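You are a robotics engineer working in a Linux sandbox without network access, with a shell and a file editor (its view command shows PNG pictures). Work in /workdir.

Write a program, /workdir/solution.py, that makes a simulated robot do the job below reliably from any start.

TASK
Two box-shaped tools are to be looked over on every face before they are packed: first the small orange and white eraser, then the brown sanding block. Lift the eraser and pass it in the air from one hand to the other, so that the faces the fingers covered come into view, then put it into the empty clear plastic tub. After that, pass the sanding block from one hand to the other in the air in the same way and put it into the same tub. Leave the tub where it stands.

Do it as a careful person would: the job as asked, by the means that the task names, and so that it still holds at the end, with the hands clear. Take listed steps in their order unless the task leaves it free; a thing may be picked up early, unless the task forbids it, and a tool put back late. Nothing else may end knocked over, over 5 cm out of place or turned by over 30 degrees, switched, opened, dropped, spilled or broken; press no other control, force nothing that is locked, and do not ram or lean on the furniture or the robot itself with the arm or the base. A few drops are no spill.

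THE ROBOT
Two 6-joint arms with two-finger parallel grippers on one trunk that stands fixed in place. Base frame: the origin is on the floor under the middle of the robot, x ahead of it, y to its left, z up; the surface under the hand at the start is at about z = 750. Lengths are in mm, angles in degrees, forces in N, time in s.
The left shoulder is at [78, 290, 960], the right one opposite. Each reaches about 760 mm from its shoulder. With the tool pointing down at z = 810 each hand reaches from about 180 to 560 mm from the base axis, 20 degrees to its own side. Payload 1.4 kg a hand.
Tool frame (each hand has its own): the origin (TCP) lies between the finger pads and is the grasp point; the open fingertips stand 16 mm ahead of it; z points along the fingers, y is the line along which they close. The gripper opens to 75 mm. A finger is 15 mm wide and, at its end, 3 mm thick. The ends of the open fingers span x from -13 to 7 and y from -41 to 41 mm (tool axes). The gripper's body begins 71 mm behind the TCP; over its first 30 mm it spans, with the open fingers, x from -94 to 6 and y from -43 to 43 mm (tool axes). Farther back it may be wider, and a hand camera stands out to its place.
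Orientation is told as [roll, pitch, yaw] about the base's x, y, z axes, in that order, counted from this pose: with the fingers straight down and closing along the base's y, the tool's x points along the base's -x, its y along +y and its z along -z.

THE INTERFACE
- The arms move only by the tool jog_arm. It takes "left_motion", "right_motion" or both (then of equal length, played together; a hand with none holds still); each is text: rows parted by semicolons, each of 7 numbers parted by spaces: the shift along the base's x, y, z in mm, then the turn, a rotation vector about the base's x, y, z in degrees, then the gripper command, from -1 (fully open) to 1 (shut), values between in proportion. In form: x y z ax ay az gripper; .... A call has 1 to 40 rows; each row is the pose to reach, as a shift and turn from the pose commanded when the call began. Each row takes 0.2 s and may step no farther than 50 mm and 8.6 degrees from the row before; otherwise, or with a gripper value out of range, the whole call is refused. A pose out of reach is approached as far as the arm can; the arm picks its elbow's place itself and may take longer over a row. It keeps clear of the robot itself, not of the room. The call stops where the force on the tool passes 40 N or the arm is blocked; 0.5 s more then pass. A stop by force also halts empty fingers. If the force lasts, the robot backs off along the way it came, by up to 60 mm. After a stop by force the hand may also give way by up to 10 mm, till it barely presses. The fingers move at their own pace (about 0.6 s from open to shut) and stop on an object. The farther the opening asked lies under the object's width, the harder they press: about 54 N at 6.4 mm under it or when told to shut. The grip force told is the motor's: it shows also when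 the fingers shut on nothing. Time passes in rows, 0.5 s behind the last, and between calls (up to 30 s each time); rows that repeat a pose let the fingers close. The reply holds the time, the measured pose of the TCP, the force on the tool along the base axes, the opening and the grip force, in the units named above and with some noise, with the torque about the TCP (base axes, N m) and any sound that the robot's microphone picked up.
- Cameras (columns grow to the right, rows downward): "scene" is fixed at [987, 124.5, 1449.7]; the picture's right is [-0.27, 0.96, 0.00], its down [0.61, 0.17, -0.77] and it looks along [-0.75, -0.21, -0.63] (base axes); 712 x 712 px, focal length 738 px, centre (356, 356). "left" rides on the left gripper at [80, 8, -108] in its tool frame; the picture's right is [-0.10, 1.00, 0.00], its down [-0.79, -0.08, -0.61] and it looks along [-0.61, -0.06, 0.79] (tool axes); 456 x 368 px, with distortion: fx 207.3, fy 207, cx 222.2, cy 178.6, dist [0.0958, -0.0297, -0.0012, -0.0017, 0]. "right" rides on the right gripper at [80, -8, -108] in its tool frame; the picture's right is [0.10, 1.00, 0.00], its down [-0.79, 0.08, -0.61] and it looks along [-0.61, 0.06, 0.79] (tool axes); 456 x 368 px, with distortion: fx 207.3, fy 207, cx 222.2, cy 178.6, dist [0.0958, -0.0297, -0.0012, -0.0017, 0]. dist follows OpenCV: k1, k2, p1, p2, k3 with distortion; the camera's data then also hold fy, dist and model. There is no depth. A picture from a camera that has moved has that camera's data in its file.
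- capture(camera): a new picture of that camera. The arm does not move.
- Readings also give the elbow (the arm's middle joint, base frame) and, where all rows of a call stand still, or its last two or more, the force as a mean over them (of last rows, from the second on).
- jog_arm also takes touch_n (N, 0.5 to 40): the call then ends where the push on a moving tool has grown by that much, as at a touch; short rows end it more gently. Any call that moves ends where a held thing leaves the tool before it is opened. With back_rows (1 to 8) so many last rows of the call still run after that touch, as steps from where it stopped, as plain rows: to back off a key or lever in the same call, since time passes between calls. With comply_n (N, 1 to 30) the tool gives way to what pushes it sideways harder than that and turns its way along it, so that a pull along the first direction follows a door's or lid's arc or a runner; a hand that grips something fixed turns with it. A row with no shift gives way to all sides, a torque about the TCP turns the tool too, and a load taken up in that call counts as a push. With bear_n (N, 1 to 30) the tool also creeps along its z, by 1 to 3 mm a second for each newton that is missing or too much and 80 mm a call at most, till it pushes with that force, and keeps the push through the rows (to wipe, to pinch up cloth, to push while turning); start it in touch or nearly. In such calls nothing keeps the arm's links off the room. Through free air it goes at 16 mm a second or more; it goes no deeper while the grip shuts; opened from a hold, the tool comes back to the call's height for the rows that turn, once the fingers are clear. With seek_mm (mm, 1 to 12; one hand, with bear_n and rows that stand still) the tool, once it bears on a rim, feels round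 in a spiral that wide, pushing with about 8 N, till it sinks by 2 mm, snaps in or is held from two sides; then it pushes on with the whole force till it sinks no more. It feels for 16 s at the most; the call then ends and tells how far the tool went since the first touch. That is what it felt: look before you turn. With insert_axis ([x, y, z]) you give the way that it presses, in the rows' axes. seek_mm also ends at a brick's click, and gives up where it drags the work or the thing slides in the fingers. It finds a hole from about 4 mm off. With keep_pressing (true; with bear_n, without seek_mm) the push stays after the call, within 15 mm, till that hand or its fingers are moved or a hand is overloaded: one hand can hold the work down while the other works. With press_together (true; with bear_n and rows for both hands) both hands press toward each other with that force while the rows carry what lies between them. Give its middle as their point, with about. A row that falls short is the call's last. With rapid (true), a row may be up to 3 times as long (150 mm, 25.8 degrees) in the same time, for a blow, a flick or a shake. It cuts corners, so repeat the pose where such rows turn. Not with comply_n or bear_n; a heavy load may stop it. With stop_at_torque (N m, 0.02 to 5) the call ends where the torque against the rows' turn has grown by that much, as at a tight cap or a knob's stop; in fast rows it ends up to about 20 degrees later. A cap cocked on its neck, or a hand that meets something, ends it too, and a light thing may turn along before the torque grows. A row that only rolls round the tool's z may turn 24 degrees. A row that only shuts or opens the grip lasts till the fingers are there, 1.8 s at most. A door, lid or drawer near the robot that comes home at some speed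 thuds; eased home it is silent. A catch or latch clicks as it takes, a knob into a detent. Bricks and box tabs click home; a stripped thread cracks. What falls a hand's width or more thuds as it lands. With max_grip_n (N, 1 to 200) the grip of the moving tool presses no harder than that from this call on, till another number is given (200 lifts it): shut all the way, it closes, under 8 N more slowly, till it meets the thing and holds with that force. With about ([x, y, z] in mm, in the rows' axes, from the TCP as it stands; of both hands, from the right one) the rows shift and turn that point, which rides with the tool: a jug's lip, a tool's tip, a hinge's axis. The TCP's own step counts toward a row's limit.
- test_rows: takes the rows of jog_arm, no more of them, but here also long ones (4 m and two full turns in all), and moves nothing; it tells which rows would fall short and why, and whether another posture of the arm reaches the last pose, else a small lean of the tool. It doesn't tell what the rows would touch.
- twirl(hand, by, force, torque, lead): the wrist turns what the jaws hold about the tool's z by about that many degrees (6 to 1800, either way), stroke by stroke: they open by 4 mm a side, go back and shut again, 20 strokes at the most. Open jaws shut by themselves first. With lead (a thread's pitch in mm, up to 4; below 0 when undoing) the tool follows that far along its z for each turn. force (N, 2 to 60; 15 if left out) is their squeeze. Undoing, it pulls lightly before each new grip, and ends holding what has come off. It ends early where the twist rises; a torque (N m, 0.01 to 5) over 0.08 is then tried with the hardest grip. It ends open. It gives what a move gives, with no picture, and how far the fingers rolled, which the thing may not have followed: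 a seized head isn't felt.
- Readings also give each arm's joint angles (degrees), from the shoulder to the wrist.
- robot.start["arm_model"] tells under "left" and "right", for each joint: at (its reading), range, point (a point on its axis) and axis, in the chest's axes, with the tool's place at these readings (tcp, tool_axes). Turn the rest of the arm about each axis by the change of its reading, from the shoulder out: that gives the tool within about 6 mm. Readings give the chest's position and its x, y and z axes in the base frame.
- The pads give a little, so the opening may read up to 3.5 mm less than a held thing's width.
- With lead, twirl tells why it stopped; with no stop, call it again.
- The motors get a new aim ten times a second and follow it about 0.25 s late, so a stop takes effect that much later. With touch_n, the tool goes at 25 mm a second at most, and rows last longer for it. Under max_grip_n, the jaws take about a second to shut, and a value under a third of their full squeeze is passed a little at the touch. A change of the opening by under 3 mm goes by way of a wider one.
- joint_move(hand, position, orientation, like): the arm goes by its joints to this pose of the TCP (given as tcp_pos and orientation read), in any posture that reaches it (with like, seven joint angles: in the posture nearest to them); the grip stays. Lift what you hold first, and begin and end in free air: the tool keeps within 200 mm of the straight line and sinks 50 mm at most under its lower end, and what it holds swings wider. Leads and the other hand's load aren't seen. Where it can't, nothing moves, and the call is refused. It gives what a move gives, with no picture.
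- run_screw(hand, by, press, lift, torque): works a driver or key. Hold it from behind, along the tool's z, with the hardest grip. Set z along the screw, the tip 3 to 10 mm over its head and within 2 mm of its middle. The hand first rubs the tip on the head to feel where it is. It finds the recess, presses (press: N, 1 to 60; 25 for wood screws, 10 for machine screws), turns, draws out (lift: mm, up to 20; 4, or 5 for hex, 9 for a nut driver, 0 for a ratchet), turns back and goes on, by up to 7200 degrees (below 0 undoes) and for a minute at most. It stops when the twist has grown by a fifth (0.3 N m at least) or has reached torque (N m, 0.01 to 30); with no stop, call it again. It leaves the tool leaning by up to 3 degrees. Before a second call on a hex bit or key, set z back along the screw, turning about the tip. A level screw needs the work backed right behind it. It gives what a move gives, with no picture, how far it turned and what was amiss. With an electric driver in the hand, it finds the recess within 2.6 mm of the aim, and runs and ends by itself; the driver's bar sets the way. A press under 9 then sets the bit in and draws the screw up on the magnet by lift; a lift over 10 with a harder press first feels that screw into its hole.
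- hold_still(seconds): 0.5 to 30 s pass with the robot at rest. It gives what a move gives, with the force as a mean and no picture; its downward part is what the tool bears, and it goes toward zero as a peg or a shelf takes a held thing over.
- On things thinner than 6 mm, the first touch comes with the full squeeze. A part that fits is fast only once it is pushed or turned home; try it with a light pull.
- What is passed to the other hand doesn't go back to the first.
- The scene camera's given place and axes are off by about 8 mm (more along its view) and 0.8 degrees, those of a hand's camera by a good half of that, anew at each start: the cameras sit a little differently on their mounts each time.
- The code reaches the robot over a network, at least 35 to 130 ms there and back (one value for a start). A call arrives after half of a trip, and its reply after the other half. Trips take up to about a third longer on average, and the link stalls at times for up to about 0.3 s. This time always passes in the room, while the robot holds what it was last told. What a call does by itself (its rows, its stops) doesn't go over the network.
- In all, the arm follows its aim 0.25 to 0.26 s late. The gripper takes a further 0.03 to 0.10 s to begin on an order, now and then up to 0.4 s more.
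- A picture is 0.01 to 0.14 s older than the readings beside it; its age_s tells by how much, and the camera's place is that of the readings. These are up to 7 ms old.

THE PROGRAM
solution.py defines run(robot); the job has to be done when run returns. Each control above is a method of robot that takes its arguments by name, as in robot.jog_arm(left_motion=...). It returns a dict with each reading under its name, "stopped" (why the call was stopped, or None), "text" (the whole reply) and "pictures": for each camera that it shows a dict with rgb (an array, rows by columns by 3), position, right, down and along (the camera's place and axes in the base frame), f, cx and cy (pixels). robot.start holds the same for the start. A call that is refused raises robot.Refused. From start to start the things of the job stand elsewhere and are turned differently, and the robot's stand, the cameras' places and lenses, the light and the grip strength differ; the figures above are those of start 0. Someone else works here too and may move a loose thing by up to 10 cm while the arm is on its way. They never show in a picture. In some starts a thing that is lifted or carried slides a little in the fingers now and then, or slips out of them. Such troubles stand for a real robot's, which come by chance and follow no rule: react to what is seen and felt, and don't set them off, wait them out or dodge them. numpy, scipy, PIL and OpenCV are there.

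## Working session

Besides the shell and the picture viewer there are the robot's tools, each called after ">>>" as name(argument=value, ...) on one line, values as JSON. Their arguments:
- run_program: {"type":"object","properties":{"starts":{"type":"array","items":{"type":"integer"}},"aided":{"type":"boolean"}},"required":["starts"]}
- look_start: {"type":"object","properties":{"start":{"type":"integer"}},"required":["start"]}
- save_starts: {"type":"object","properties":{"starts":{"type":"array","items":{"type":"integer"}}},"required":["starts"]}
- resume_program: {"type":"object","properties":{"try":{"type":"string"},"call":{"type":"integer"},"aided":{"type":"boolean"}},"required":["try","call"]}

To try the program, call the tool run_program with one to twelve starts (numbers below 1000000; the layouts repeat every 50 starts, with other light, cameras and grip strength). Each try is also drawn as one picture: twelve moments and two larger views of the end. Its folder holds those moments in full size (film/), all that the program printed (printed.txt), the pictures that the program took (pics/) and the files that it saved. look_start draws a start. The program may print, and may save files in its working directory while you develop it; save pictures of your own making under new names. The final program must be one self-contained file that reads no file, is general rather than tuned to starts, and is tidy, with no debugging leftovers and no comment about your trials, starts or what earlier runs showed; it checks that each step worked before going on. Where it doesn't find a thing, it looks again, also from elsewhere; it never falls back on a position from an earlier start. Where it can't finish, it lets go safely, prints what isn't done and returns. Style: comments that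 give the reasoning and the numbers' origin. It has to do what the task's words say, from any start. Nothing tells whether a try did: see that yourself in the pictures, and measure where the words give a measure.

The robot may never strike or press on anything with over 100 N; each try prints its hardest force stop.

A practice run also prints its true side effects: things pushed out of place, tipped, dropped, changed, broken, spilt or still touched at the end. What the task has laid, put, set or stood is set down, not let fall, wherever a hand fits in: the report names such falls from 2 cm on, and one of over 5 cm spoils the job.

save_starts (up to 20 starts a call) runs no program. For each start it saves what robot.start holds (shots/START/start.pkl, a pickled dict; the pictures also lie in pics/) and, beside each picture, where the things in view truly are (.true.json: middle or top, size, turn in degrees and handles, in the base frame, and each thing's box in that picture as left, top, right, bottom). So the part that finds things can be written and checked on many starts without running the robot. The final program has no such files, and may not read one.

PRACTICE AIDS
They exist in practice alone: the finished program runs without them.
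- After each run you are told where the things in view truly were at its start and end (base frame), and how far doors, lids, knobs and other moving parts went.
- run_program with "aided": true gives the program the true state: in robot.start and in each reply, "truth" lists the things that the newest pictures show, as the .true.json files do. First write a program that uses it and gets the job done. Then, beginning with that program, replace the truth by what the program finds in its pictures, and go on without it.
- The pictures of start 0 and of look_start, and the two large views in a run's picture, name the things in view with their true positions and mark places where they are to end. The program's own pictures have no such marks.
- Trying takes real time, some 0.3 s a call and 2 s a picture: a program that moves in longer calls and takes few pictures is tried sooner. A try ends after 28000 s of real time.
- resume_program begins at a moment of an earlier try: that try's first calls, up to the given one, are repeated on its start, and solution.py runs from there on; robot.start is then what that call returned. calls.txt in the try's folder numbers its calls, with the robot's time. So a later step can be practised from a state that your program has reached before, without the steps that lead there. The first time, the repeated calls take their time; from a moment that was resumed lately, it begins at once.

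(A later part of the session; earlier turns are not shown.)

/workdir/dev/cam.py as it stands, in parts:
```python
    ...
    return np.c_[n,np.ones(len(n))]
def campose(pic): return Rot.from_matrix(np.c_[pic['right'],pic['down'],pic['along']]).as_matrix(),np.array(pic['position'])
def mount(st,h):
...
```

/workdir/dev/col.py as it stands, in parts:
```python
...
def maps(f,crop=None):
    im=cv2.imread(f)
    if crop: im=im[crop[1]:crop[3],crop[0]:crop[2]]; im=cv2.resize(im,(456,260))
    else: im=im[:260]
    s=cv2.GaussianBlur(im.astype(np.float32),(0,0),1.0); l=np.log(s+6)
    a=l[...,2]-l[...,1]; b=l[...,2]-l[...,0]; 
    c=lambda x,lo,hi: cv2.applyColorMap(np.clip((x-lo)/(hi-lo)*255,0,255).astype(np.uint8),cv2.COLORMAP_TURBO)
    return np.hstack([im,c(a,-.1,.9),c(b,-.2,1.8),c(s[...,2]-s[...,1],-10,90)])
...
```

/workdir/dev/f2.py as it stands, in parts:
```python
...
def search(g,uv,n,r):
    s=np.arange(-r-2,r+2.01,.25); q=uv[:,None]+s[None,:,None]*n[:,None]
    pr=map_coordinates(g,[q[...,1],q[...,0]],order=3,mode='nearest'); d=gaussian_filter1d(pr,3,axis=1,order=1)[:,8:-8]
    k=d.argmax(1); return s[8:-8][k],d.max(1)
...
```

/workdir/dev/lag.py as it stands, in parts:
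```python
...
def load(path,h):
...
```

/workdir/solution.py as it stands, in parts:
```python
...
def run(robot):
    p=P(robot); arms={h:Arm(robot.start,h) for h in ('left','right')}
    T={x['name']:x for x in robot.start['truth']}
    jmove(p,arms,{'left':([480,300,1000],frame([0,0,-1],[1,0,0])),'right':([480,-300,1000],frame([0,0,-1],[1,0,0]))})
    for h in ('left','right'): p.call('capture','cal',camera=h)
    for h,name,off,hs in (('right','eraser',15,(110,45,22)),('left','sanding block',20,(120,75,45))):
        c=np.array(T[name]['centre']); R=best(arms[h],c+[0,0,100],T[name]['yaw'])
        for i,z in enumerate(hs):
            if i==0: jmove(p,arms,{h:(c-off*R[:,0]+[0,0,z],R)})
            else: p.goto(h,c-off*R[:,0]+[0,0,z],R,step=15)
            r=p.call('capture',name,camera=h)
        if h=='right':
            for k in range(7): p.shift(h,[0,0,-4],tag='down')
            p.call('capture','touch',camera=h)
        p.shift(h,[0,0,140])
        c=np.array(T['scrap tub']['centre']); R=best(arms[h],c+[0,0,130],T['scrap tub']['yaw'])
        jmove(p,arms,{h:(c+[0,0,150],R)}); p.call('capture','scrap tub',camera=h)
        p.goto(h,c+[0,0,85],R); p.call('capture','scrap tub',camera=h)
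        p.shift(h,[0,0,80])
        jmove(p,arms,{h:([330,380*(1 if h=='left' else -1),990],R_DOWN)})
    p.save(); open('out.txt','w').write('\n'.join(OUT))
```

View /workdir/dev/a.jpg

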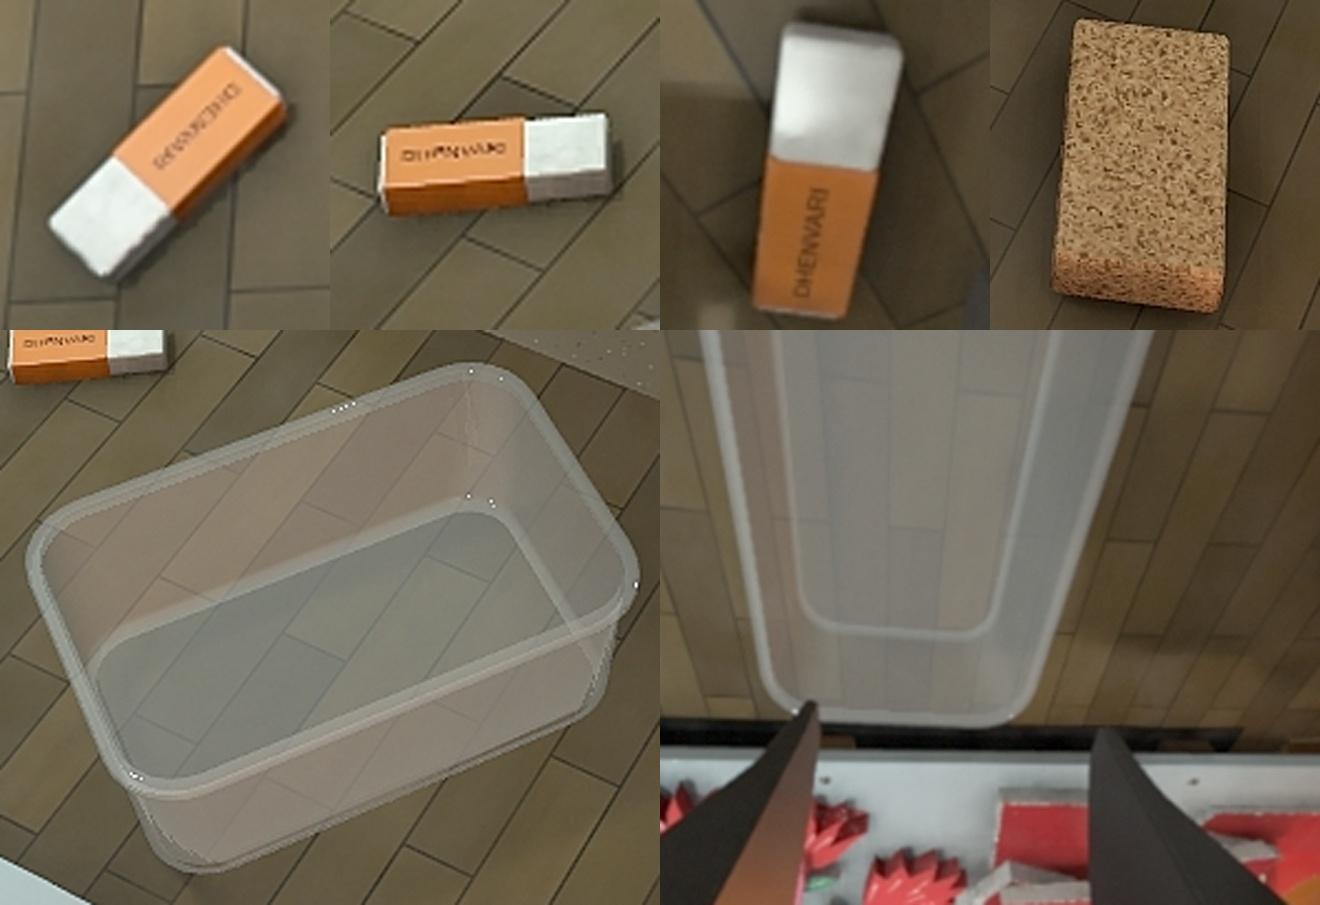

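```bash
mkdir -p /workdir/src; cd /workdir/src; cat > a_head.py <<'E'
"""Pass an eraser and then a sanding block from hand to hand and set both down in a tub.

One hand picks a box up by its two sides, near one end.  The other takes the free end by
top and bottom, so every face that was covered comes into view, and stands the box in the tub.

The arms are soft and their readings are off by some millimetres and degrees, so each grasp
and each setting down is steered by the camera of the hand that does it: an outline model of
the thing is fitted to the picture, which gives the thing's pose relative to the fingers.

Poses are 4 x 4 matrices in the base frame.  Lengths are in mm, angles in radians (written
as so many DEG).  A box's own axes are x along its length, y across it and z through it.
"""
import itertools

import cv2
import numpy as np
from scipy.ndimage import gaussian_filter1d
from scipy.spatial import cKDTree
from scipy.spatial.transform import Rotation

DEG = np.pi / 180
X, Y, Z = np.eye(3)
TABLE_Z = 750.0                       # from the robot's description
SIDE = {"left": 1, "right": -1}       # sign of y on each arm's side
OTHER = {"left": "right", "right": "left"}


class Trouble(Exception):
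    """A step did not work; the text says which."""


# ---------------------------------------------------------------- poses

def rot(vector):
    return Rotation.from_rotvec(np.array(vector, float)).as_matrix()


def rotvec(matrix):
    return Rotation.from_matrix(np.array(matrix[..., :3, :3])).as_rotvec()


def pose(axes=np.eye(3), place=(0, 0, 0)):
    """Pose, or stack of poses, from axes and origin."""
    axes, place = np.asarray(axes, float), np.asarray(place, float)
    result = np.zeros(np.broadcast_shapes(axes.shape[:-2], place.shape[:-1]) + (4, 4))
    result[..., :3, :3], result[..., :3, 3], result[..., 3, 3] = axes, place, 1
    return result


def inverse(p):
    return np.linalg.inv(p)


def carry(p, points):
    """Points given in the frame p (or in each of a stack of frames), told in p's parent frame."""
    return points @ np.swapaxes(p[..., :3, :3], -1, -2) + p[..., None, :3, 3]


def nudged(p, shift=(0, 0, 0), turn=(0, 0, 0)):
    """p shifted along and turned about the parent's axes; the turn is about p's own origin."""
    return pose(rot(turn) @ p[:3, :3], p[:3, 3] + shift)


def difference(a, b):
    """Shift and turn that take pose a to pose b."""
    return b[:3, 3] - a[:3, 3], rotvec(b[:3, :3] @ a[:3, :3].T)


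def unit(v):
    return v / np.maximum(np.linalg.norm(v, axis=-1, keepdims=True), 1e-9)


def frame(x, z):
    """Axes with this z and with x as near the given one as may be."""
    z = unit(np.array(z, float))
    y = unit(np.cross(z, x))
    return np.column_stack([np.cross(y, z), y, z])


def turn_onto(a, b):
    """Shortest turn that takes the unit vector a to the unit vector b."""
    return unit(np.cross(a, b)) * np.arccos(np.clip(a @ b, -1, 1))


def upper_side(p):
    """Index and direction of the axis of p that points most nearly up."""
    index = int(np.argmax(np.abs(p[2, :3])))
    return index, p[:3, index] * np.sign(p[2, index])


DOWN = np.diag([-1.0, 1.0, -1.0])     # tool axes at orientation [0, 0, 0]

E
cat > b_vision.py <<'E'

# ---------------------------------------------------------------- the gripper's shape

# Side view of a finger in tool axes: z, x of its slanting back edge, thickness.  The front
# edge is straight, at x = 7.  Tip and body are as described; the rest is measured in pictures.
FINGER = np.array([(16, -6, 3), (2, -19, 5), (-12, -31, 8), (-25, -43, 14),
                   (-45, -72, 23), (-52, -90, 26), (-71, -94, 26)], float)
FINGER_FRONT, FINGER_TIP = 7.0, 16.0
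FULL_OPENING = 75.0

# Edges of the left gripper's fingers as its camera sees them, triangulated from pictures at
# several openings: (side in y, outer or inner edge, corners as x, distance from the pad, z).
# The right gripper is the mirror image.
FINGER_EDGES = (
    (-1, 1, [(5.8, 2.3, 15.9), (6.4, 7.1, -11.3), (6.1, 25.7, -52.9), (5.4, 26.4, -59.9)]),
    (-1, -1, [(-4.5, -0.1, 17.8), (-18.3, 0.1, 2.7), (-42.5, 2.0, -24.9)]),
    (1, 1, [(6.5, 2.3, 15.8), (6.3, 7.2, -12.4), (5.2, 23.3, -50.4), (3.4, 24.1, -67.8)]),
    (1, -1, [(-3.6, 0.1, 13.8), (-18.0, 0.2, 0.5), (-41.9, 1.5, -26.1)]))


def corners(low, high):
    return np.array(list(itertools.product(*zip(low, high))), float)


def gripper_pieces(opening):
    """The gripper as convex pieces, each given by its corners in tool axes."""
    pieces = [corners((-94, -50, -101), (FINGER_FRONT, 50, -62))]
    for side in (-1, 1):
        rings = [[(x, side * (opening / 2 + t), z) for x in (back, FINGER_FRONT) for t in (0, thick)]
                 for z, back, thick in FINGER]
        pieces += [np.array(a + b) for a, b in zip(rings, rings[1:])]
    return pieces


# ---------------------------------------------------------------- pictures

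ORANGE, PALE, DARK = range(3)


class View:
    """A picture, the pose of its camera, and the colour maps in which edges are sought."""

    def __init__(self, picture, camera):
        self.camera = camera
        self.lens = np.array([[picture["f"], 0, picture["cx"]],
                              [0, picture.get("fy", picture["f"]), picture["cy"]], [0, 0, 1]])
        self.dist = np.array(picture.get("dist", np.zeros(5)), float)
        r, g, b = cv2.split(cv2.GaussianBlur(picture["rgb"].astype(np.float32), (0, 0), 0.6))
        # R - G is two to five times as high on cork and sleeve as on the wood and shows
        # little of the cork's grain; the bound by G - B keeps pure red things out.
        # Blue is low on the wood and high on white rubber and on the tub's plastic.
        orange = np.clip(np.minimum(r - g, 2 * (g - b)), 0, None)
        self.maps = np.array([orange, b, 255 - (r + g + b) / 3])
        self.height, self.width = r.shape
        self.hidden = np.zeros(r.shape, np.uint8)
        self.wrist = None      # a hand camera's pose errs about this point; None for a fixed one

    def depth(self, points):
        return (points - self.camera[:3, 3]) @ self.camera[:3, 2]

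    def pixels(self, points):
        local = (points - self.camera[:3, 3]) @ self.camera[:3, :3]
        # The lens formula folds back far outside the picture, so such points are held at its rim.
        flat = local[..., :2] / np.maximum(local[..., 2:], 1.0)
        flat /= np.maximum(np.linalg.norm(flat, axis=-1, keepdims=True) / 1.7, 1)
        x, y = flat[..., 0], flat[..., 1]
        k1, k2, p1, p2, k3 = self.dist
        r2 = x * x + y * y
        gain = 1 + r2 * (k1 + r2 * (k2 + r2 * k3))
        bent = np.stack([x * gain + 2 * p1 * x * y + p2 * (r2 + 2 * x * x),
                         y * gain + 2 * p2 * x * y + p1 * (r2 + 2 * y * y)], -1)
        return bent * np.diag(self.lens)[:2] + self.lens[:2, 2]

    def ray(self, pixel):
        """Line of sight through a pixel, scaled to one mm of depth."""
        flat = cv2.undistortPoints(np.array(pixel, float).reshape(1, 1, 2), self.lens, self.dist)
        return self.camera[:3, :3] @ np.append(flat.ravel(), 1)

    def on_level(self, pixel, z):
        ray = self.ray(pixel)
        return self.camera[:3, 3] + ray * (z - self.camera[2, 3]) / min(ray[2], -1e-3)

    def cover(self, pieces, margin=2):
        """Mask of what these convex pieces hide, widened by a margin in pixels."""
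        mask = np.zeros_like(self.hidden)
        for piece in pieces:
            piece = piece[self.depth(piece) > 10]
            if len(piece) >= 3:
                cv2.fillConvexPoly(mask, cv2.convexHull(np.rint(self.pixels(piece)).astype(np.int32)), 1)
        return cv2.dilate(mask, np.ones((2 * margin + 1,) * 2, np.uint8))

    def clear(self, pixels, mask):
        u, v = np.rint(pixels).astype(int).T
        inside = (u > 2) & (v > 2) & (u < self.width - 3) & (v < self.height - 3)
        return inside & (mask[np.clip(v, 0, self.height - 1), np.clip(u, 0, self.width - 1)] == 0)

    def read(self, colours, pixels):
        """Map values at pixels (samples x places x 2), each sample in its own colour map."""
        values = np.zeros(pixels.shape[:-1], np.float32)
        for colour in np.unique(colours):
            rows = colours == colour
            values[rows] = cv2.remap(self.maps[colour], pixels[rows].astype(np.float32), None,
                                     cv2.INTER_LINEAR, borderMode=cv2.BORDER_REPLICATE)
        return values


# ---------------------------------------------------------------- fitting outlines

STEP, CREASE, LINE = range(3)     # colour falls outward; colour changes either way; a bright line
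LINE_WIDTH = 5.0                  # of the tub's rim and of the seam round its floor, as pictured


class Outline:
    """Points on the edges that a model shows to a camera, in the model's own axes.

    inward leads from each point across the face that it borders, to that face's far edge."""

    def __init__(self):
        self.points, self.along, self.inward = (np.zeros((0, 3)) for _ in range(3))
        self.colour, self.kind = np.zeros(0, int), np.zeros(0, int)

    def add(self, start, end, inward, colour, kind, spacing):
        count = max(2, int(round(np.linalg.norm(end - start) / spacing)))
        share = (np.arange(count)[:, None] + 0.5) / count
        self.points = np.vstack([self.points, start + share * (end - start)])
        self.along = np.vstack([self.along, np.tile(unit(end - start), (count, 1))])
        self.inward = np.vstack([self.inward, np.tile(inward, (count, 1))])
        self.colour = np.append(self.colour, [colour] * count)
        self.kind = np.append(self.kind, [kind] * count)


class Traced:
    """An outline at a pose as it falls in a picture, without the points that are hidden."""

    def __init__(self, view, model, at, in_front=None):
        outline = model.outline(carry(inverse(at), view.camera[None, :3, 3])[0])
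        world = carry(at, outline.points)
        pixels = view.pixels(world)
        mask = view.hidden if in_front is None else view.hidden | view.cover(
            [carry(at, piece) for piece in in_front], 3)
        keep = view.clear(pixels, mask) & (view.depth(world) > 20)
        self.share_shown = keep.mean() if len(keep) else 0.0
        self.points, self.pixels = outline.points[keep], pixels[keep]
        self.colour, self.kind = outline.colour[keep], outline.kind[keep]
        self.along = unit(view.pixels(carry(at, self.points + outline.along[keep])) - self.pixels)
        normal = self.along[:, ::-1] * (1, -1)
        across = ((view.pixels(carry(at, self.points + outline.inward[keep])) - self.pixels)
                  * normal).sum(1)
        self.normal = normal * np.where(across > 0, -1, 1)[:, None]      # points outward
        self.face_width = np.abs(across)
        self.scale = view.lens[0, 0] / view.depth(world[keep])           # pixels per mm

    def contrast(self, view, shifts):
        """How well the outline, moved by each of these pixel shifts, parts thing from ground."""
        use = self.kind != CREASE
        if use.sum() < 6:
            return np.zeros(len(shifts))
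        line = (self.kind[use] == LINE)[:, None]
        reach = np.where(line, LINE_WIDTH * self.scale[use, None], 2.5) * self.normal[use]
        middle = self.pixels[use, None] + shifts
        inner, centre, outer = (view.read(self.colour[use], middle + k * reach[:, None])
                                for k in (-1, 0, 1))
        high = np.where(line, centre, inner)
        low = np.where(line, (inner + outer) / 2, outer)
        # Capped, so that many fair edges count for more than a few strong ones.
        cap = np.where(line, 0.08, np.where(self.colour[use, None] == DARK, 0.04, 0.4))
        return (np.clip((high - low) / (high + low + 10), -cap / 2, cap) / cap).mean(0)

    def edges(self, view, radius):
        """For each point: the offset of the best edge along its normal, and that edge's strength.

        Strength is about 1 for a plain edge and 0 where there is none."""
        line = self.kind == LINE
        pitch = np.where(line, np.maximum(0.5, LINE_WIDTH * self.scale / 8), 0.5)
        count = int(2 * radius) + 12
        offsets = np.arange(-count, count + 1) * pitch[:, None]
        track = self.pixels[:, None] + offsets[..., None] * self.normal[:, None]
        profile = np.mean([view.read(self.colour, track + k * self.along[:, None])
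                           for k in (-1.5, 0, 1.5)], 0)
        level = gaussian_filter1d(profile, 4, axis=1)
        fall = -gaussian_filter1d(profile, 1.5, axis=1, order=1)
        ridge = -gaussian_filter1d(profile, 3.5, axis=1, order=2)
        response = np.where(line[:, None], ridge, np.where((self.kind == CREASE)[:, None], abs(fall), fall))
        plain = np.where(line[:, None], 0.002 * level,
                         np.where((self.colour == DARK)[:, None], 1.5, 0.06 * level + 0.4))
        peak = np.zeros(response.shape, bool)
        peak[:, 1:-1] = (response[:, 1:-1] > response[:, :-2]) & (response[:, 1:-1] >= response[:, 2:])
        steps = np.abs(np.arange(-count, count + 1)) / (2 * radius)
        # An edge nearer to the far side of a narrow face belongs to that side.
        peak &= (steps <= 1) & (line[:, None] | (offsets > -self.face_width[:, None] / 2))
        best = np.argmax(np.where(peak, response * np.exp(-steps ** 2), -1), 1).clip(1, 2 * count - 1)
        rows = np.arange(len(best))
        a, b, c = (response[rows, best + k] for k in (-1, 0, 1))
        fine = np.clip(0.5 * (a - c) / np.minimum(a - 2 * b + c, -1e-6), -0.5, 0.5)
        strength = np.where(peak[rows, best], np.clip(b / plain[rows, best], 0, 1), 0)
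        return offsets[rows, best] + fine * pitch, strength, pitch


def slide(view, model, guesses, reach, in_front=None):
    """The guesses, each moved across the picture by up to reach pixels to where it suits best."""
    span = np.arange(-reach, reach + 1, 2.0)
    shifts = np.array(list(itertools.product(span, span)))
    found = []
    for guess in guesses:
        score = Traced(view, model, guess, in_front).contrast(view, shifts)
        middle = guess[:3, 3]
        ray = view.ray(view.pixels(middle) + shifts[np.argmax(score)])
        found.append((score.max(), pose(guess[:3, :3], view.camera[:3, 3] + ray * view.depth(middle))))
    return sorted(found, key=lambda item: -item[0])


def refine(view, model, at, prior, in_front=None, radii=(6, 4, 3, 2, 2, 1.5)):
    """Pull a pose onto the picture's edges.  prior(pose) gives its doubts in standard deviations.

    Returns the pose and the share of the outline that then lies on an edge."""
    probes = np.diag([0.05] * 3 + [1e-3] * 3)
    for radius in radii:
        traced = Traced(view, model, at, in_front)
        if len(traced.points) < 12:
            return at, 0.0
        offset, strength, pitch = traced.edges(view, radius)
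        target = traced.pixels + offset[:, None] * traced.normal

        def misses(p):
            apart = ((view.pixels(carry(p, traced.points)) - target) * traced.normal).sum(1)
            return np.concatenate([apart / (2 * pitch), prior(p)])

        for _ in range(3):
            miss = misses(at)
            slope = np.column_stack([(misses(nudged(at, d[:3], d[3:])) - miss) / d.max() for d in probes])
            weight = np.ones(len(miss))
            weight[:len(offset)] = strength ** 2 / (1 + (miss[:len(offset)] / (0.35 * radius)) ** 2)
            step = -np.linalg.solve(slope.T @ (weight[:, None] * slope) + np.diag([1e-3] * 3 + [1.0] * 3),
                                    slope.T @ (weight * miss))
            at = nudged(at, step[:3], step[3:])
    traced = Traced(view, model, at, in_front)
    use = (traced.kind != CREASE) & ((traced.face_width > 3) | (traced.kind == LINE))
    if use.sum() < 10:
        return at, 0.0
    quality = traced.edges(view, 1.5)[1][use].mean()
    return at, quality * min(1.0, traced.share_shown / 0.3)


def near(guess, shift, turn):
    """Prior: the pose is the guess, give or take this shift and turn."""
    def prior(p):
        moved, turned = difference(guess, p)
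        return np.concatenate([moved / shift, turned / turn])
    return prior


def resting(view, guess, height):
    """Prior: the thing lies level, with the same side up as the guess and its origin at this height."""
    index, up = upper_side(guess)
    sign = up @ guess[:3, index]
    # The description gives the scene camera's error as 8 mm and 0.8 degrees, a hand's as some
    # mm and 2 to 6 degrees.
    pivot, slack = (view.camera[:3, 3], (8, 1 * DEG)) if view.wrist is None else (view.wrist, (6, 4 * DEG))

    def prior(p):
        normal = sign * p[:3, index]
        rise = (pivot - p[:3, 3]) @ normal - (pivot[2] - height)
        return np.array([rise / slack[0], normal[0] / slack[1], normal[1] / slack[1]])
    return prior


# ---------------------------------------------------------------- models

class Fingers:
    def __init__(self, side, opening):
        self.shape = Outline()
        for finger, outer, edge in FINGER_EDGES:
            sign = finger * SIDE[side]
            points = (np.array(edge) + (0, opening / 2, 0)) * (1, sign, 1)
            for start, end in zip(points, points[1:]):
                self.shape.add(start, end, -20 * outer * sign * Y, DARK, STEP, 2.5)

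    def outline(self, eye):
        return self.shape


class Box:
    """A box with rounded edges, made of coloured stretches along its length.

    A stretch is (from x, to x, colour, what its low and high end look like): "face" for an end
    face in the same colour, "edge" where the colour just stops, None where no edge is sought."""

    def __init__(self, name, size, rounding, stretches):
        self.name, self.size, self.rounding, self.stretches = name, np.array(size, float), rounding, stretches
        self.corners = corners(-self.size / 2, self.size / 2)

    def outline(self, eye):
        shape = Outline()
        for low_x, high_x, colour, ends in self.stretches:
            low, high = -self.size / 2, self.size / 2
            low[0], high[0] = low_x, high_x
            faces = [(axis, sign, ends[sign > 0] if axis == 0 else "face")
                     for axis in range(3) for sign in (-1, 1)]
            for pair in itertools.combinations(faces, 2):
                if pair[0][0] != pair[1][0] and pair[0][2] and pair[1][2]:
                    self._add_edge(shape, eye, low, high, colour, pair)
        return shape

    def _add_edge(self, shape, eye, low, high, colour, pair):
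        run = 3 - pair[0][0] - pair[1][0]
        middle, normals, shown, core = (low + high) / 2, [], [], np.zeros(3)
        for axis, sign, look in pair:
            middle[axis] = high[axis] if sign > 0 else low[axis]
            normals.append(sign * np.eye(3)[axis])
            shown.append(look == "face" and sign * (eye[axis] - middle[axis]) > 0)
            core -= self.rounding * normals[-1]
        if not any(shown):
            return
        along = np.eye(3)[run]
        if all(shown):
            bulge = unit(normals[0] + normals[1])
        else:                           # the line of sight grazes the rounded edge
            bulge = unit(np.cross(along, eye - middle))
            bulge *= np.sign(bulge @ (normals[0] + normals[1]))
        if pair[0][2] == "face":
            middle = middle + core + self.rounding * bulge
        # Of two faces that meet in a crease, the narrower in the picture bounds the search.
        widths = [(high - low)[pair[1 - i][0]] for i in (0, 1)]
        seen = [widths[i] * (unit(eye - middle) @ normals[i]) if shown[i] else np.inf for i in (0, 1)]
        face = int(np.argmin(seen))
        half = along * ((high - low)[run] / 2 - self.rounding - 1)
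        shape.add(middle - half, middle + half, -normals[1 - face] * widths[face], colour,
                  CREASE if all(shown) else STEP, self.size[0] / 28)


# Sizes are those of the things; rounding and the sleeve's ends are measured in pictures.
ERASER = Box("eraser", (62, 22, 12), 0.8,
             [(-29.5, 9.0, ORANGE, ("edge", "edge")), (9.0, 31.0, PALE, (None, "face"))])
BLOCK = Box("sanding block", (110, 62, 30), 2.5, [(-55.0, 55.0, ORANGE, ("face", "face"))])


class Tub:
    """The tub, with its origin under the middle of its floor and x along its length."""
    name = "tub"
    HEIGHT, FLOOR = 70.0, 2.0
    # Half length, half width, corner radius and height of the two pale lines, as pictured.
    RIM, SEAM = (92.5, 62.5, 21.0, 68.0), (82.0, 52.0, 15.0, 2.0)

    def __init__(self):
        self.shape = Outline()
        for line, spacing in ((self.RIM, 7), (self.SEAM, 14)):
            ring = self.ring(line)
            for start, end in zip(ring, np.roll(ring, -1, 0)):
                self.shape.add(start, end, -(start + end) * (0.1, 0.1, 0), PALE, LINE, spacing)

    @staticmethod
    def ring(line):
        length, width, radius, z = line
        points = []
        for quarter, (sx, sy) in enumerate(((1, 1), (-1, 1), (-1, -1), (1, -1))):
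            for angle in (90 * quarter + np.array([0, 45, 90])) * DEG:
                points.append((sx * (length - radius) + radius * np.cos(angle),
                               sy * (width - radius) + radius * np.sin(angle), z))
        return np.array(points)

    def outline(self, eye):
        return self.shape


TUB = Tub()


# ---------------------------------------------------------------- finding things

AREA = ((230, -620), (780, 620))      # x and y of what the two arms can reach on the table
SEEN = 0.6                            # share of an outline that must lie on edges


def in_area(point):
    return bool(np.all(point[:2] > AREA[0]) and np.all(point[:2] < AREA[1]))


def orange_spots(view, box):
    """Pixels at the middle of orange patches of about this box's size, cut at many levels."""
    smooth = cv2.GaussianBlur(view.maps[ORANGE], (0, 0), 1.0) * (view.hidden == 0)
    length = box.stretches[0][1] - box.stretches[0][0]
    spots = []
    for level in np.geomspace(110, 9, 12):
        count, _, stats, middles = cv2.connectedComponentsWithStats((smooth > level).astype(np.uint8))
        for index in np.flatnonzero(stats[1:, cv2.CC_STAT_AREA] > 40) + 1:
            place = view.on_level(middles[index], TABLE_Z + box.size[2] / 2)
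            scale = view.lens[0, 0] / max(view.depth(place), 1)
            share = stats[index, cv2.CC_STAT_AREA] / scale ** 2 / (length * box.size[1])
            if in_area(place) and 0.25 < share < 2.0 and all(
                    np.linalg.norm(middles[index] - spot) > 0.15 * length * scale for spot in spots):
                spots.append(middles[index])
    return spots


def settle(view, model, guess, height, reach=0):
    """Fit a thing that lies level with its origin at this height: (quality, pose)."""
    prior = resting(view, guess, height)
    if reach:
        guess = slide(view, model, [nudged(guess, turn=a * DEG * Z) for a in (-8, -4, 0, 4, 8)], reach)[0][1]
    at, quality = refine(view, model, guess, prior)
    # A fit that needs the camera to be much farther off than it can be is a look-alike.
    return quality - 0.15 * max(0.0, np.abs(prior(at)).max() - 2.5), at


def find_box(view, box):
    """Best fit of a box that lies flat, on a long side or on an end: (quality, pose)."""
    stretch = (box.stretches[0][0] + box.stretches[0][1]) / 2
    turns = np.arange(0, 180 if stretch == 0 else 360, 15) * DEG
    guesses = []
    for spot in orange_spots(view, box):
        for lying in (np.eye(3), rot(90 * DEG * X), rot(90 * DEG * Y)):
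            height = TABLE_Z + np.abs(lying[2]) @ box.size / 2
            place = view.on_level(spot, height + stretch * lying[2, 0])
            tries = [pose(rot(turn * Z) @ lying, place) @ pose(place=-stretch * X) for turn in turns]
            reach = 2 * int(np.clip(box.size[0] / 16 * view.lens[0, 0] / view.depth(place), 2, 10))
            guesses += [(score, at, height) for score, at in slide(view, box, tries, reach)[:2]]
    guesses.sort(key=lambda item: -item[0])
    fits = [settle(view, box, at, height) for _, at, height in guesses[:6]]
    return max(fits, key=lambda fit: fit[0], default=(0.0, None))


def find_tub(view):
    """Best fit of the tub: (quality, pose).  Its rim is sought in a plan view at rim height."""
    cell = 2.5
    xs, ys = (np.arange(AREA[0][i] - 60, AREA[1][i], cell) for i in (0, 1))
    grid = np.stack(np.broadcast_arrays(xs[:, None], ys, TABLE_Z + TUB.RIM[3]), -1)
    pixels = view.pixels(grid)
    plan = np.log(view.read(np.full(len(xs), PALE), pixels) + 15)
    lines = cv2.morphologyEx(cv2.GaussianBlur(plan, (0, 0), 0.8), cv2.MORPH_TOPHAT, np.ones((7, 7)))
    lines = np.minimum(lines, 0.15) * view.clear(pixels.reshape(-1, 2), view.hidden).reshape(lines.shape)
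    guesses = []
    for turn in np.arange(0, 180, 6) * DEG:
        ring = np.rint((TUB.ring(TUB.RIM) @ rot(turn * Z).T)[:, ::-1][:, 1:] / cell + 50).astype(np.int32)
        thin, wide = (cv2.polylines(np.zeros((101, 101), np.float32), [ring], True, 1, w) for w in (2, 8))
        score = cv2.filter2D(lines, -1, thin / thin.sum() - wide / wide.sum(), borderType=cv2.BORDER_CONSTANT)
        for _ in range(2):
            i, j = np.unravel_index(np.argmax(score), score.shape)
            guesses.append((score[i, j], pose(rot(turn * Z), (xs[i], ys[j], TABLE_Z))))
            score[max(i - 12, 0):i + 12, max(j - 12, 0):j + 12] = 0
    guesses.sort(key=lambda item: -item[0])
    return max((settle(view, TUB, at, TABLE_Z) for _, at in guesses[:6]), key=lambda fit: fit[0])

E
cd ../dev; cat > lib.py <<'E'
import sys,pickle,json,glob,time,numpy as np,cv2
np.set_printoptions(precision=1,suppress=True,linewidth=200)
for f in sorted(glob.glob('/workdir/src/[a-y]_*.py')): exec(compile(open(f).read(),f,'exec'))
def campose(p): return pose(Rotation.from_matrix(np.c_[p['right'],p['down'],p['along']]).as_matrix(),p['position'])
def start(s): return pickle.load(open(f'/workdir/shots/{s}/start.pkl','rb'))
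def truth(s): return {x['name']:x for x in json.load(open(f'/workdir/shots/{s}/pics/000_scene.true.json'))['things']}
def yaw(p): return np.degrees(np.arctan2(p[1,0],p[0,0]))
def draw(pic,view,items,sc=2,crop=None):
    im=cv2.resize((255*(pic['rgb'][...,::-1]/255.)**0.75).astype(np.uint8),None,fx=sc,fy=sc,interpolation=cv2.INTER_CUBIC)
    for model,at,fr in items:
        if at is None: continue
        t=Traced(view,model,at,fr)
        if not len(t.points): continue
        o,s,_=t.edges(view,1.5)
        for p,k,st in zip(t.pixels,t.kind,s): cv2.circle(im,tuple(np.rint((p+.5)*sc-.5).astype(int)),1,(255,255,0) if k==CREASE else (0,255,0) if st>.5 else (0,0,255),-1)
    return im
def tile(ims,cols,out='/workdir/dev/a.jpg'):
    ims=list(ims)
    while len(ims)%cols: ims.append(ims[0]*0)
    cv2.imwrite(out,np.vstack([np.hstack(ims[i:i+cols]) for i in range(0,len(ims),cols)]))
E
cat > t_scene.py <<'E'
from lib import *
for s in range(40):
    st=start(s); T=truth(s); pic=st['pictures']['scene']; v=View(pic,campose(pic)); row=[]; t0=time.time()
    for n,f in (('eraser',lambda:find_box(v,ERASER)),('sanding block',lambda:find_box(v,BLOCK)),('scrap tub',lambda:find_tub(v))):
        q,at=f()
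        if at is None: row.append('NONE'); continue
        c=np.array(T[n]['centre'])-(0,0,35*(n=='scrap tub'))
        row.append('%.2f %4.0f%4.0f%4.0f y%5.1f u%d'%(q,*(at[:3,3]-c),(yaw(at)-T[n]['yaw']+90)%180-90,upper_side(at)[0]))
    print('%2d'%s,' | '.join(row),'%.1fs'%(time.time()-t0))
E
python3 t_scene.py
```

```text
 0 1.00    0   5  -7 y -1.6 u1 | 1.00   -3   4 -10 y  0.0 u2 | 0.95    0   5  -7 y -0.2 u2 5.1s
 1 1.00   -3   1 -10 y  1.4 u2 | 0.99   -5   7 -17 y -1.3 u2 | 0.90   -3  -2  -5 y  0.6 u2 5.8s
 2 1.00    0   7  -3 y  0.5 u2 | 0.99   -9   9 -13 y -0.0 u2 | 0.96   -3   6  -5 y -0.3 u2 5.9s
 3 0.97   -9   1  -7 y -2.1 u2 | 0.97  -10   7  -5 y -1.1 u2 | 0.92   -5   3   1 y -0.3 u2 7.5s
 4 1.00    0   7   6 y  1.4 u2 | 1.00   -7  13   3 y -0.5 u2 | 0.99    3   7  11 y  0.2 u2 8.0s
 5 0.87    6  11   2 y -0.9 u2 | 1.00   -3   0  -6 y  0.1 u2 | 0.95    3   6   0 y  0.3 u2 3.5s
 6 0.94   11 -17   3 y  0.6 u2 | 1.00   10 -12  -4 y  0.2 u2 | 0.94   13 -14   5 y -0.1 u2 4.1s
 7 1.00  -12  -4   5 y -0.7 u2 | 1.00  -22  -2   0 y  0.7 u2 | 0.86  -16  -4   2 y  0.2 u2 1.7s
 8 0.99  -11 -18  14 y -0.9 u2 | 1.00  -12  -8  17 y  0.1 u2 | 0.98  -11 -10  22 y  0.4 u2 4.8s
 9 1.00   13  19  -6 y  0.3 u2 | 1.00   12  18  -4 y -0.8 u2 | 0.98   14  19  -4 y -0.2 u2 4.5s
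10 0.86   14  -4 -11 y -1.1 u2 | 1.00    6   2 -17 y -0.1 u2 | 0.92   15  -1  -7 y  0.8 u2 7.2s
11 0.99   -7 -19  -1 y -1.7 u2 | 1.00  -19 -17 -19 y -0.1 u2 | 0.92  -12 -21  -8 y  0.4 u2 5.2s
12 0.91   -7  10   0 y  1.6 u2 | 0.96  -17  13 -11 y -1.4 u2 | 0.86  -10   9  -4 y -0.3 u2 5.6s
13 0.99   -6 -11   1 y  1.9 u2 | 1.00  -10  -4  -2 y  0.8 u2 | 0.95   -2 -10   5 y  0.9 u2 6.4s
14 0.94    4   2   5 y  0.0 u2 | 1.00    1   3  -5 y -0.6 u2 | 0.97    6   4   6 y  0.2 u2 6.1s
15 1.00   -6   5   2 y -0.1 u2 | 0.94  -11   5  -7 y -0.3 u2 | 0.89   -7   4  -1 y -0.2 u2 7.6s
16 0.99   -2  20  -4 y  0.4 u2 | 0.98    3  22   1 y -0.8 u2 | 0.93    4  18   5 y -0.8 u2 6.1s
17 1.00   -8   1  -5 y  0.8 u1 | 1.00  -13   0 -10 y -0.2 u2 | 0.95  -12   3  -4 y  0.0 u2 7.1s
18 1.00    4   4  -7 y  0.0 u2 | 0.97  -11   5 -17 y -1.3 u2 | 0.90   -2   2 -10 y  1.0 u2 10.5s
19 1.00    4  13   4 y  0.0 u2 | 1.00    4  16   5 y -0.3 u2 | 0.94    9  15  11 y -0.6 u2 8.6s
20 1.00   -6   8  -6 y -0.3 u2 | 1.00   -9  14 -12 y -0.6 u2 | 0.92   -4   8  -4 y  0.1 u2 4.4s
21 1.00    6   2   5 y -1.5 u2 | 1.00    5   5  -3 y -0.4 u2 | 0.95   10   6   7 y -0.7 u2 4.2s
22 1.00   13   1   5 y  0.6 u1 | 0.97    8   8   1 y  0.3 u2 | 0.94   14   2   7 y  0.2 u2 3.6s
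23 0.92   -2  -2  14 y -1.1 u2 | 1.00    3   3  19 y -0.5 u2 | 0.87   -0   0  20 y  0.0 u2 4.1s
24 0.99    7  10  -1 y  1.2 u2 | 0.88    7  20  -3 y -0.9 u2 | 0.89   10  11   1 y  0.0 u2 5.6s
25 0.90    5   5  -4 y -1.3 u2 | 1.00    6   9  -4 y -0.6 u2 | 0.98    8   7   3 y -0.2 u2 4.4s
26 1.00    0   7   9 y -0.4 u2 | 0.95    0  16   8 y -0.4 u2 | 0.96    0   5  14 y -0.2 u2 6.4s
27 0.80  -15  10   8 y -1.2 u2 | 1.00  -14  12   6 y -0.8 u2 | 0.99  -12  12  13 y -0.6 u2 3.0s
28 0.64  -11  -7   2 y -2.0 u2 | 1.00  -12  -0  -1 y  0.1 u2 | 0.91   -6  -4   8 y -0.4 u2 8.8s
29 0.89    1  -1   1 y  1.2 u2 | 0.94  -28   3 -18 y  0.7 u2 | 0.88  -12  -3  -7 y  0.4 u2 8.4s
30 0.97    8  -7   1 y  0.0 u2 | 1.00   -3 -11 -13 y  0.2 u2 | 0.96    2 -10  -5 y  0.1 u2 6.3s
31 0.97    4  11 -16 y -0.4 u2 | 0.93   -3  16 -18 y -0.7 u2 | 0.90    3  11 -16 y  0.1 u2 8.3s
32 1.00  -20 -23   4 y -1.2 u2 | 0.98  -18 -22  -2 y -0.9 u2 | 0.93  -18 -21   5 y -1.1 u2 5.3s
33 1.00   13 -11   2 y  0.5 u2 | 1.00   18   0  -5 y -0.9 u2 | 0.92   15 -12   7 y -0.4 u2 3.9s
34 1.00    0   1  -9 y  1.0 u2 | 0.96  -10   4 -13 y  0.2 u2 | 0.87    0   1  -8 y  0.3 u2 9.8s
35 0.99   -3 -11   2 y -0.8 u2 | 0.99   -3 -10  -5 y  0.1 u2 | 0.95   -3  -7   3 y -0.2 u2 5.5s
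36 0.94    0   4  -1 y  1.4 u2 | 1.00   -7   5 -12 y  0.3 u2 | 0.88   -3   2  -7 y  0.1 u2 6.7s
37 1.00    3  -5  -5 y -1.6 u2 | 0.99    0  -5  -9 y  0.4 u2 | 0.93   -1  -7  -6 y  0.4 u2 6.4s
38 0.94   -3  10   3 y  0.2 u2 | 0.97   -0  15   3 y  0.1 u2 | 0.90   -2   7   7 y -0.9 u2 4.4s
39 1.00    9   1  12 y -0.6 u2 | 1.00   -5  -3   3 y  0.4 u2 | 0.96    0  -3   6 y  0.2 u2 5.5s
```

```bash
cd /workdir/src; cat >> b_vision.py <<'E'

def fit_mount(picture, given, side, opening):
    """Where a hand's camera truly sits in tool axes, from the fingers in its picture.

    Returns (quality, mount).  The given mount is off by about 4 mm and half a degree."""
    view, fingers = View(picture, given), Fingers(side, opening)
    depths = [pose(place=d * given[:3, 2]) for d in np.arange(-12, 13, 3)]
    spread = [nudged(p, a * given[:3, 0] + b * given[:3, 1]) for p in depths for a in (-5, 0, 5) for b in (-5, 0, 5)]
    doubt = near(given, 4, 0.5 * DEG)
    fits = [refine(view, fingers, at, lambda p: doubt(inverse(p) @ given), radii=(4, 3, 2, 1.5, 1.5))
            for _, at in slide(view, fingers, spread, 4)[:3]]
    at, quality = max(fits, key=lambda fit: fit[1])
    return quality, inverse(at) @ given

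E
cd ../dev; cat >> lib.py <<'E'
def ori(o): return Rotation.from_euler('xyz',o,degrees=True).as_matrix()@DOWN
def toolpose(st,h): return pose(ori(st[h+'_orientation']),st[h+'_tcp_pos'])
def given(st,h): return inverse(toolpose(st,h))@campose(st['pictures'][h])
E
cat > t_mount.py <<'E'
from lib import *
D={'left':[],'right':[]}; Q=[]
for s in range(40):
    st=start(s)
    for h in D:
        g=given(st,h); q,m=fit_mount(st['pictures'][h],g,h,st[h+'_opening']); d,r=difference(g,m); D[h].append(np.r_[d,r/DEG]); Q.append(q)
        if s in (0,1,3,7,9,17,25,37):
            log=pickle.load(open(f'../runs/005_start{s}/log.pkl','rb')); pic=[r['pictures'][h] for t,r in log if t=='cal' and h in r['pictures']][0]
            q2,m2=fit_mount(pic,g,h,75); print(s,h,'%.2f %.2f'%(q,q2),difference(g,m2)[0],difference(g,m2)[1]/DEG,'tcp diff',(m@inverse(m2))[:3,3])
np.set_printoptions(precision=2)
for h in D: print(h,np.mean(D[h],0),np.std(D[h],0),abs(np.array(D[h])).max(0))
print(np.sort(Q)[:10])
E
time python3 t_mount.py
```

```text
0 left 0.86 1.00 [ 0.8  0.8 -2.4] [-0.8 -0.   0. ] tcp diff [ 0.  -0.  -0.3]
0 right 0.81 1.00 [ 2.9 -3.9 -5.4] [ 1.   0.4 -0.1] tcp diff [-0.2 -0.  -0.2]
1 left 0.78 1.00 [-1.  -1.3  2.5] [-1.  -0.   0.4] tcp diff [-0.3 -0.   0.1]
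1 right 0.80 1.00 [-3.9 -2.8  4.2] [ 1.1  0.  -0.3] tcp diff [-0.1  0.  -0.2]
3 left 0.88 1.00 [-3.8 -1.   8.9] [-0.9  0.1  0.3] tcp diff [ 0.1  0.  -0.4]
3 right 0.88 1.00 [-1.2  2.3  2.4] [ 1.1  0.1 -0.3] tcp diff [-0.1 -0.  -0. ]
7 left 0.87 1.00 [ 0.1 -2.8 -0.3] [-0.8 -0.1  0.2] tcp diff [-0.  0.  0.]
7 right 0.88 1.00 [-2.9  0.5  1.1] [ 0.6  0.2 -0.1] tcp diff [ 0.  -0.1 -0.5]
9 left 0.69 1.00 [-6.3 -2.1 -0.5] [-0.7  0.2  0.2] tcp diff [-0.2 -0.1  0.1]
9 right 0.81 1.00 [4.7 0.7 0.3] [ 1.   0.3 -0.2] tcp diff [-0.5  0.   0.4]
17 left 0.80 1.00 [-4.2  1.1 -0.8] [-1.  -0.1  0.2] tcp diff [-0.   0.  -0.1]
17 right 0.83 1.00 [ 0.2 -2.1  2.9] [ 0.8 -0.1 -0. ] tcp diff [-0.2 -0.  -0.1]
25 left 0.86 1.00 [-0.6  1.2 -0.4] [-0.8 -0.   0.1] tcp diff [ 0.1  0.1 -0.5]
25 right 0.93 1.00 [-7.8 -1.3  2.9] [ 1.   0.1 -0.2] tcp diff [-0.1 -0.  -0.5]
37 left 0.91 1.00 [ 0.   0.8 -2.4] [-0.3  0.  -0. ] tcp diff [-0.2 -0.  -0.1]
37 right 0.89 1.00 [ 1.1  5.1 -1.7] [ 0.6  0.1 -0.3] tcp diff [-0.2 -0.  -0.1]
left [-1.4  -1.16  1.09 -0.81  0.02  0.21] [3.45 2.31 3.85 0.23 0.18 0.15] [10.81  5.71  9.4   1.33  0.42  0.53]
right [-0.5   0.92  1.15  0.69 -0.04 -0.22] [3.66 3.24 4.75 0.23 0.19 0.14] [ 8.03  7.56 16.93  1.3   0.43  0.53]
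[0.69 0.76 0.76 0.76 0.78 0.78 0.78 0.78 0.78 0.79]
real	0m13.392s
user	0m13.305s
sys	0m0.168s
```

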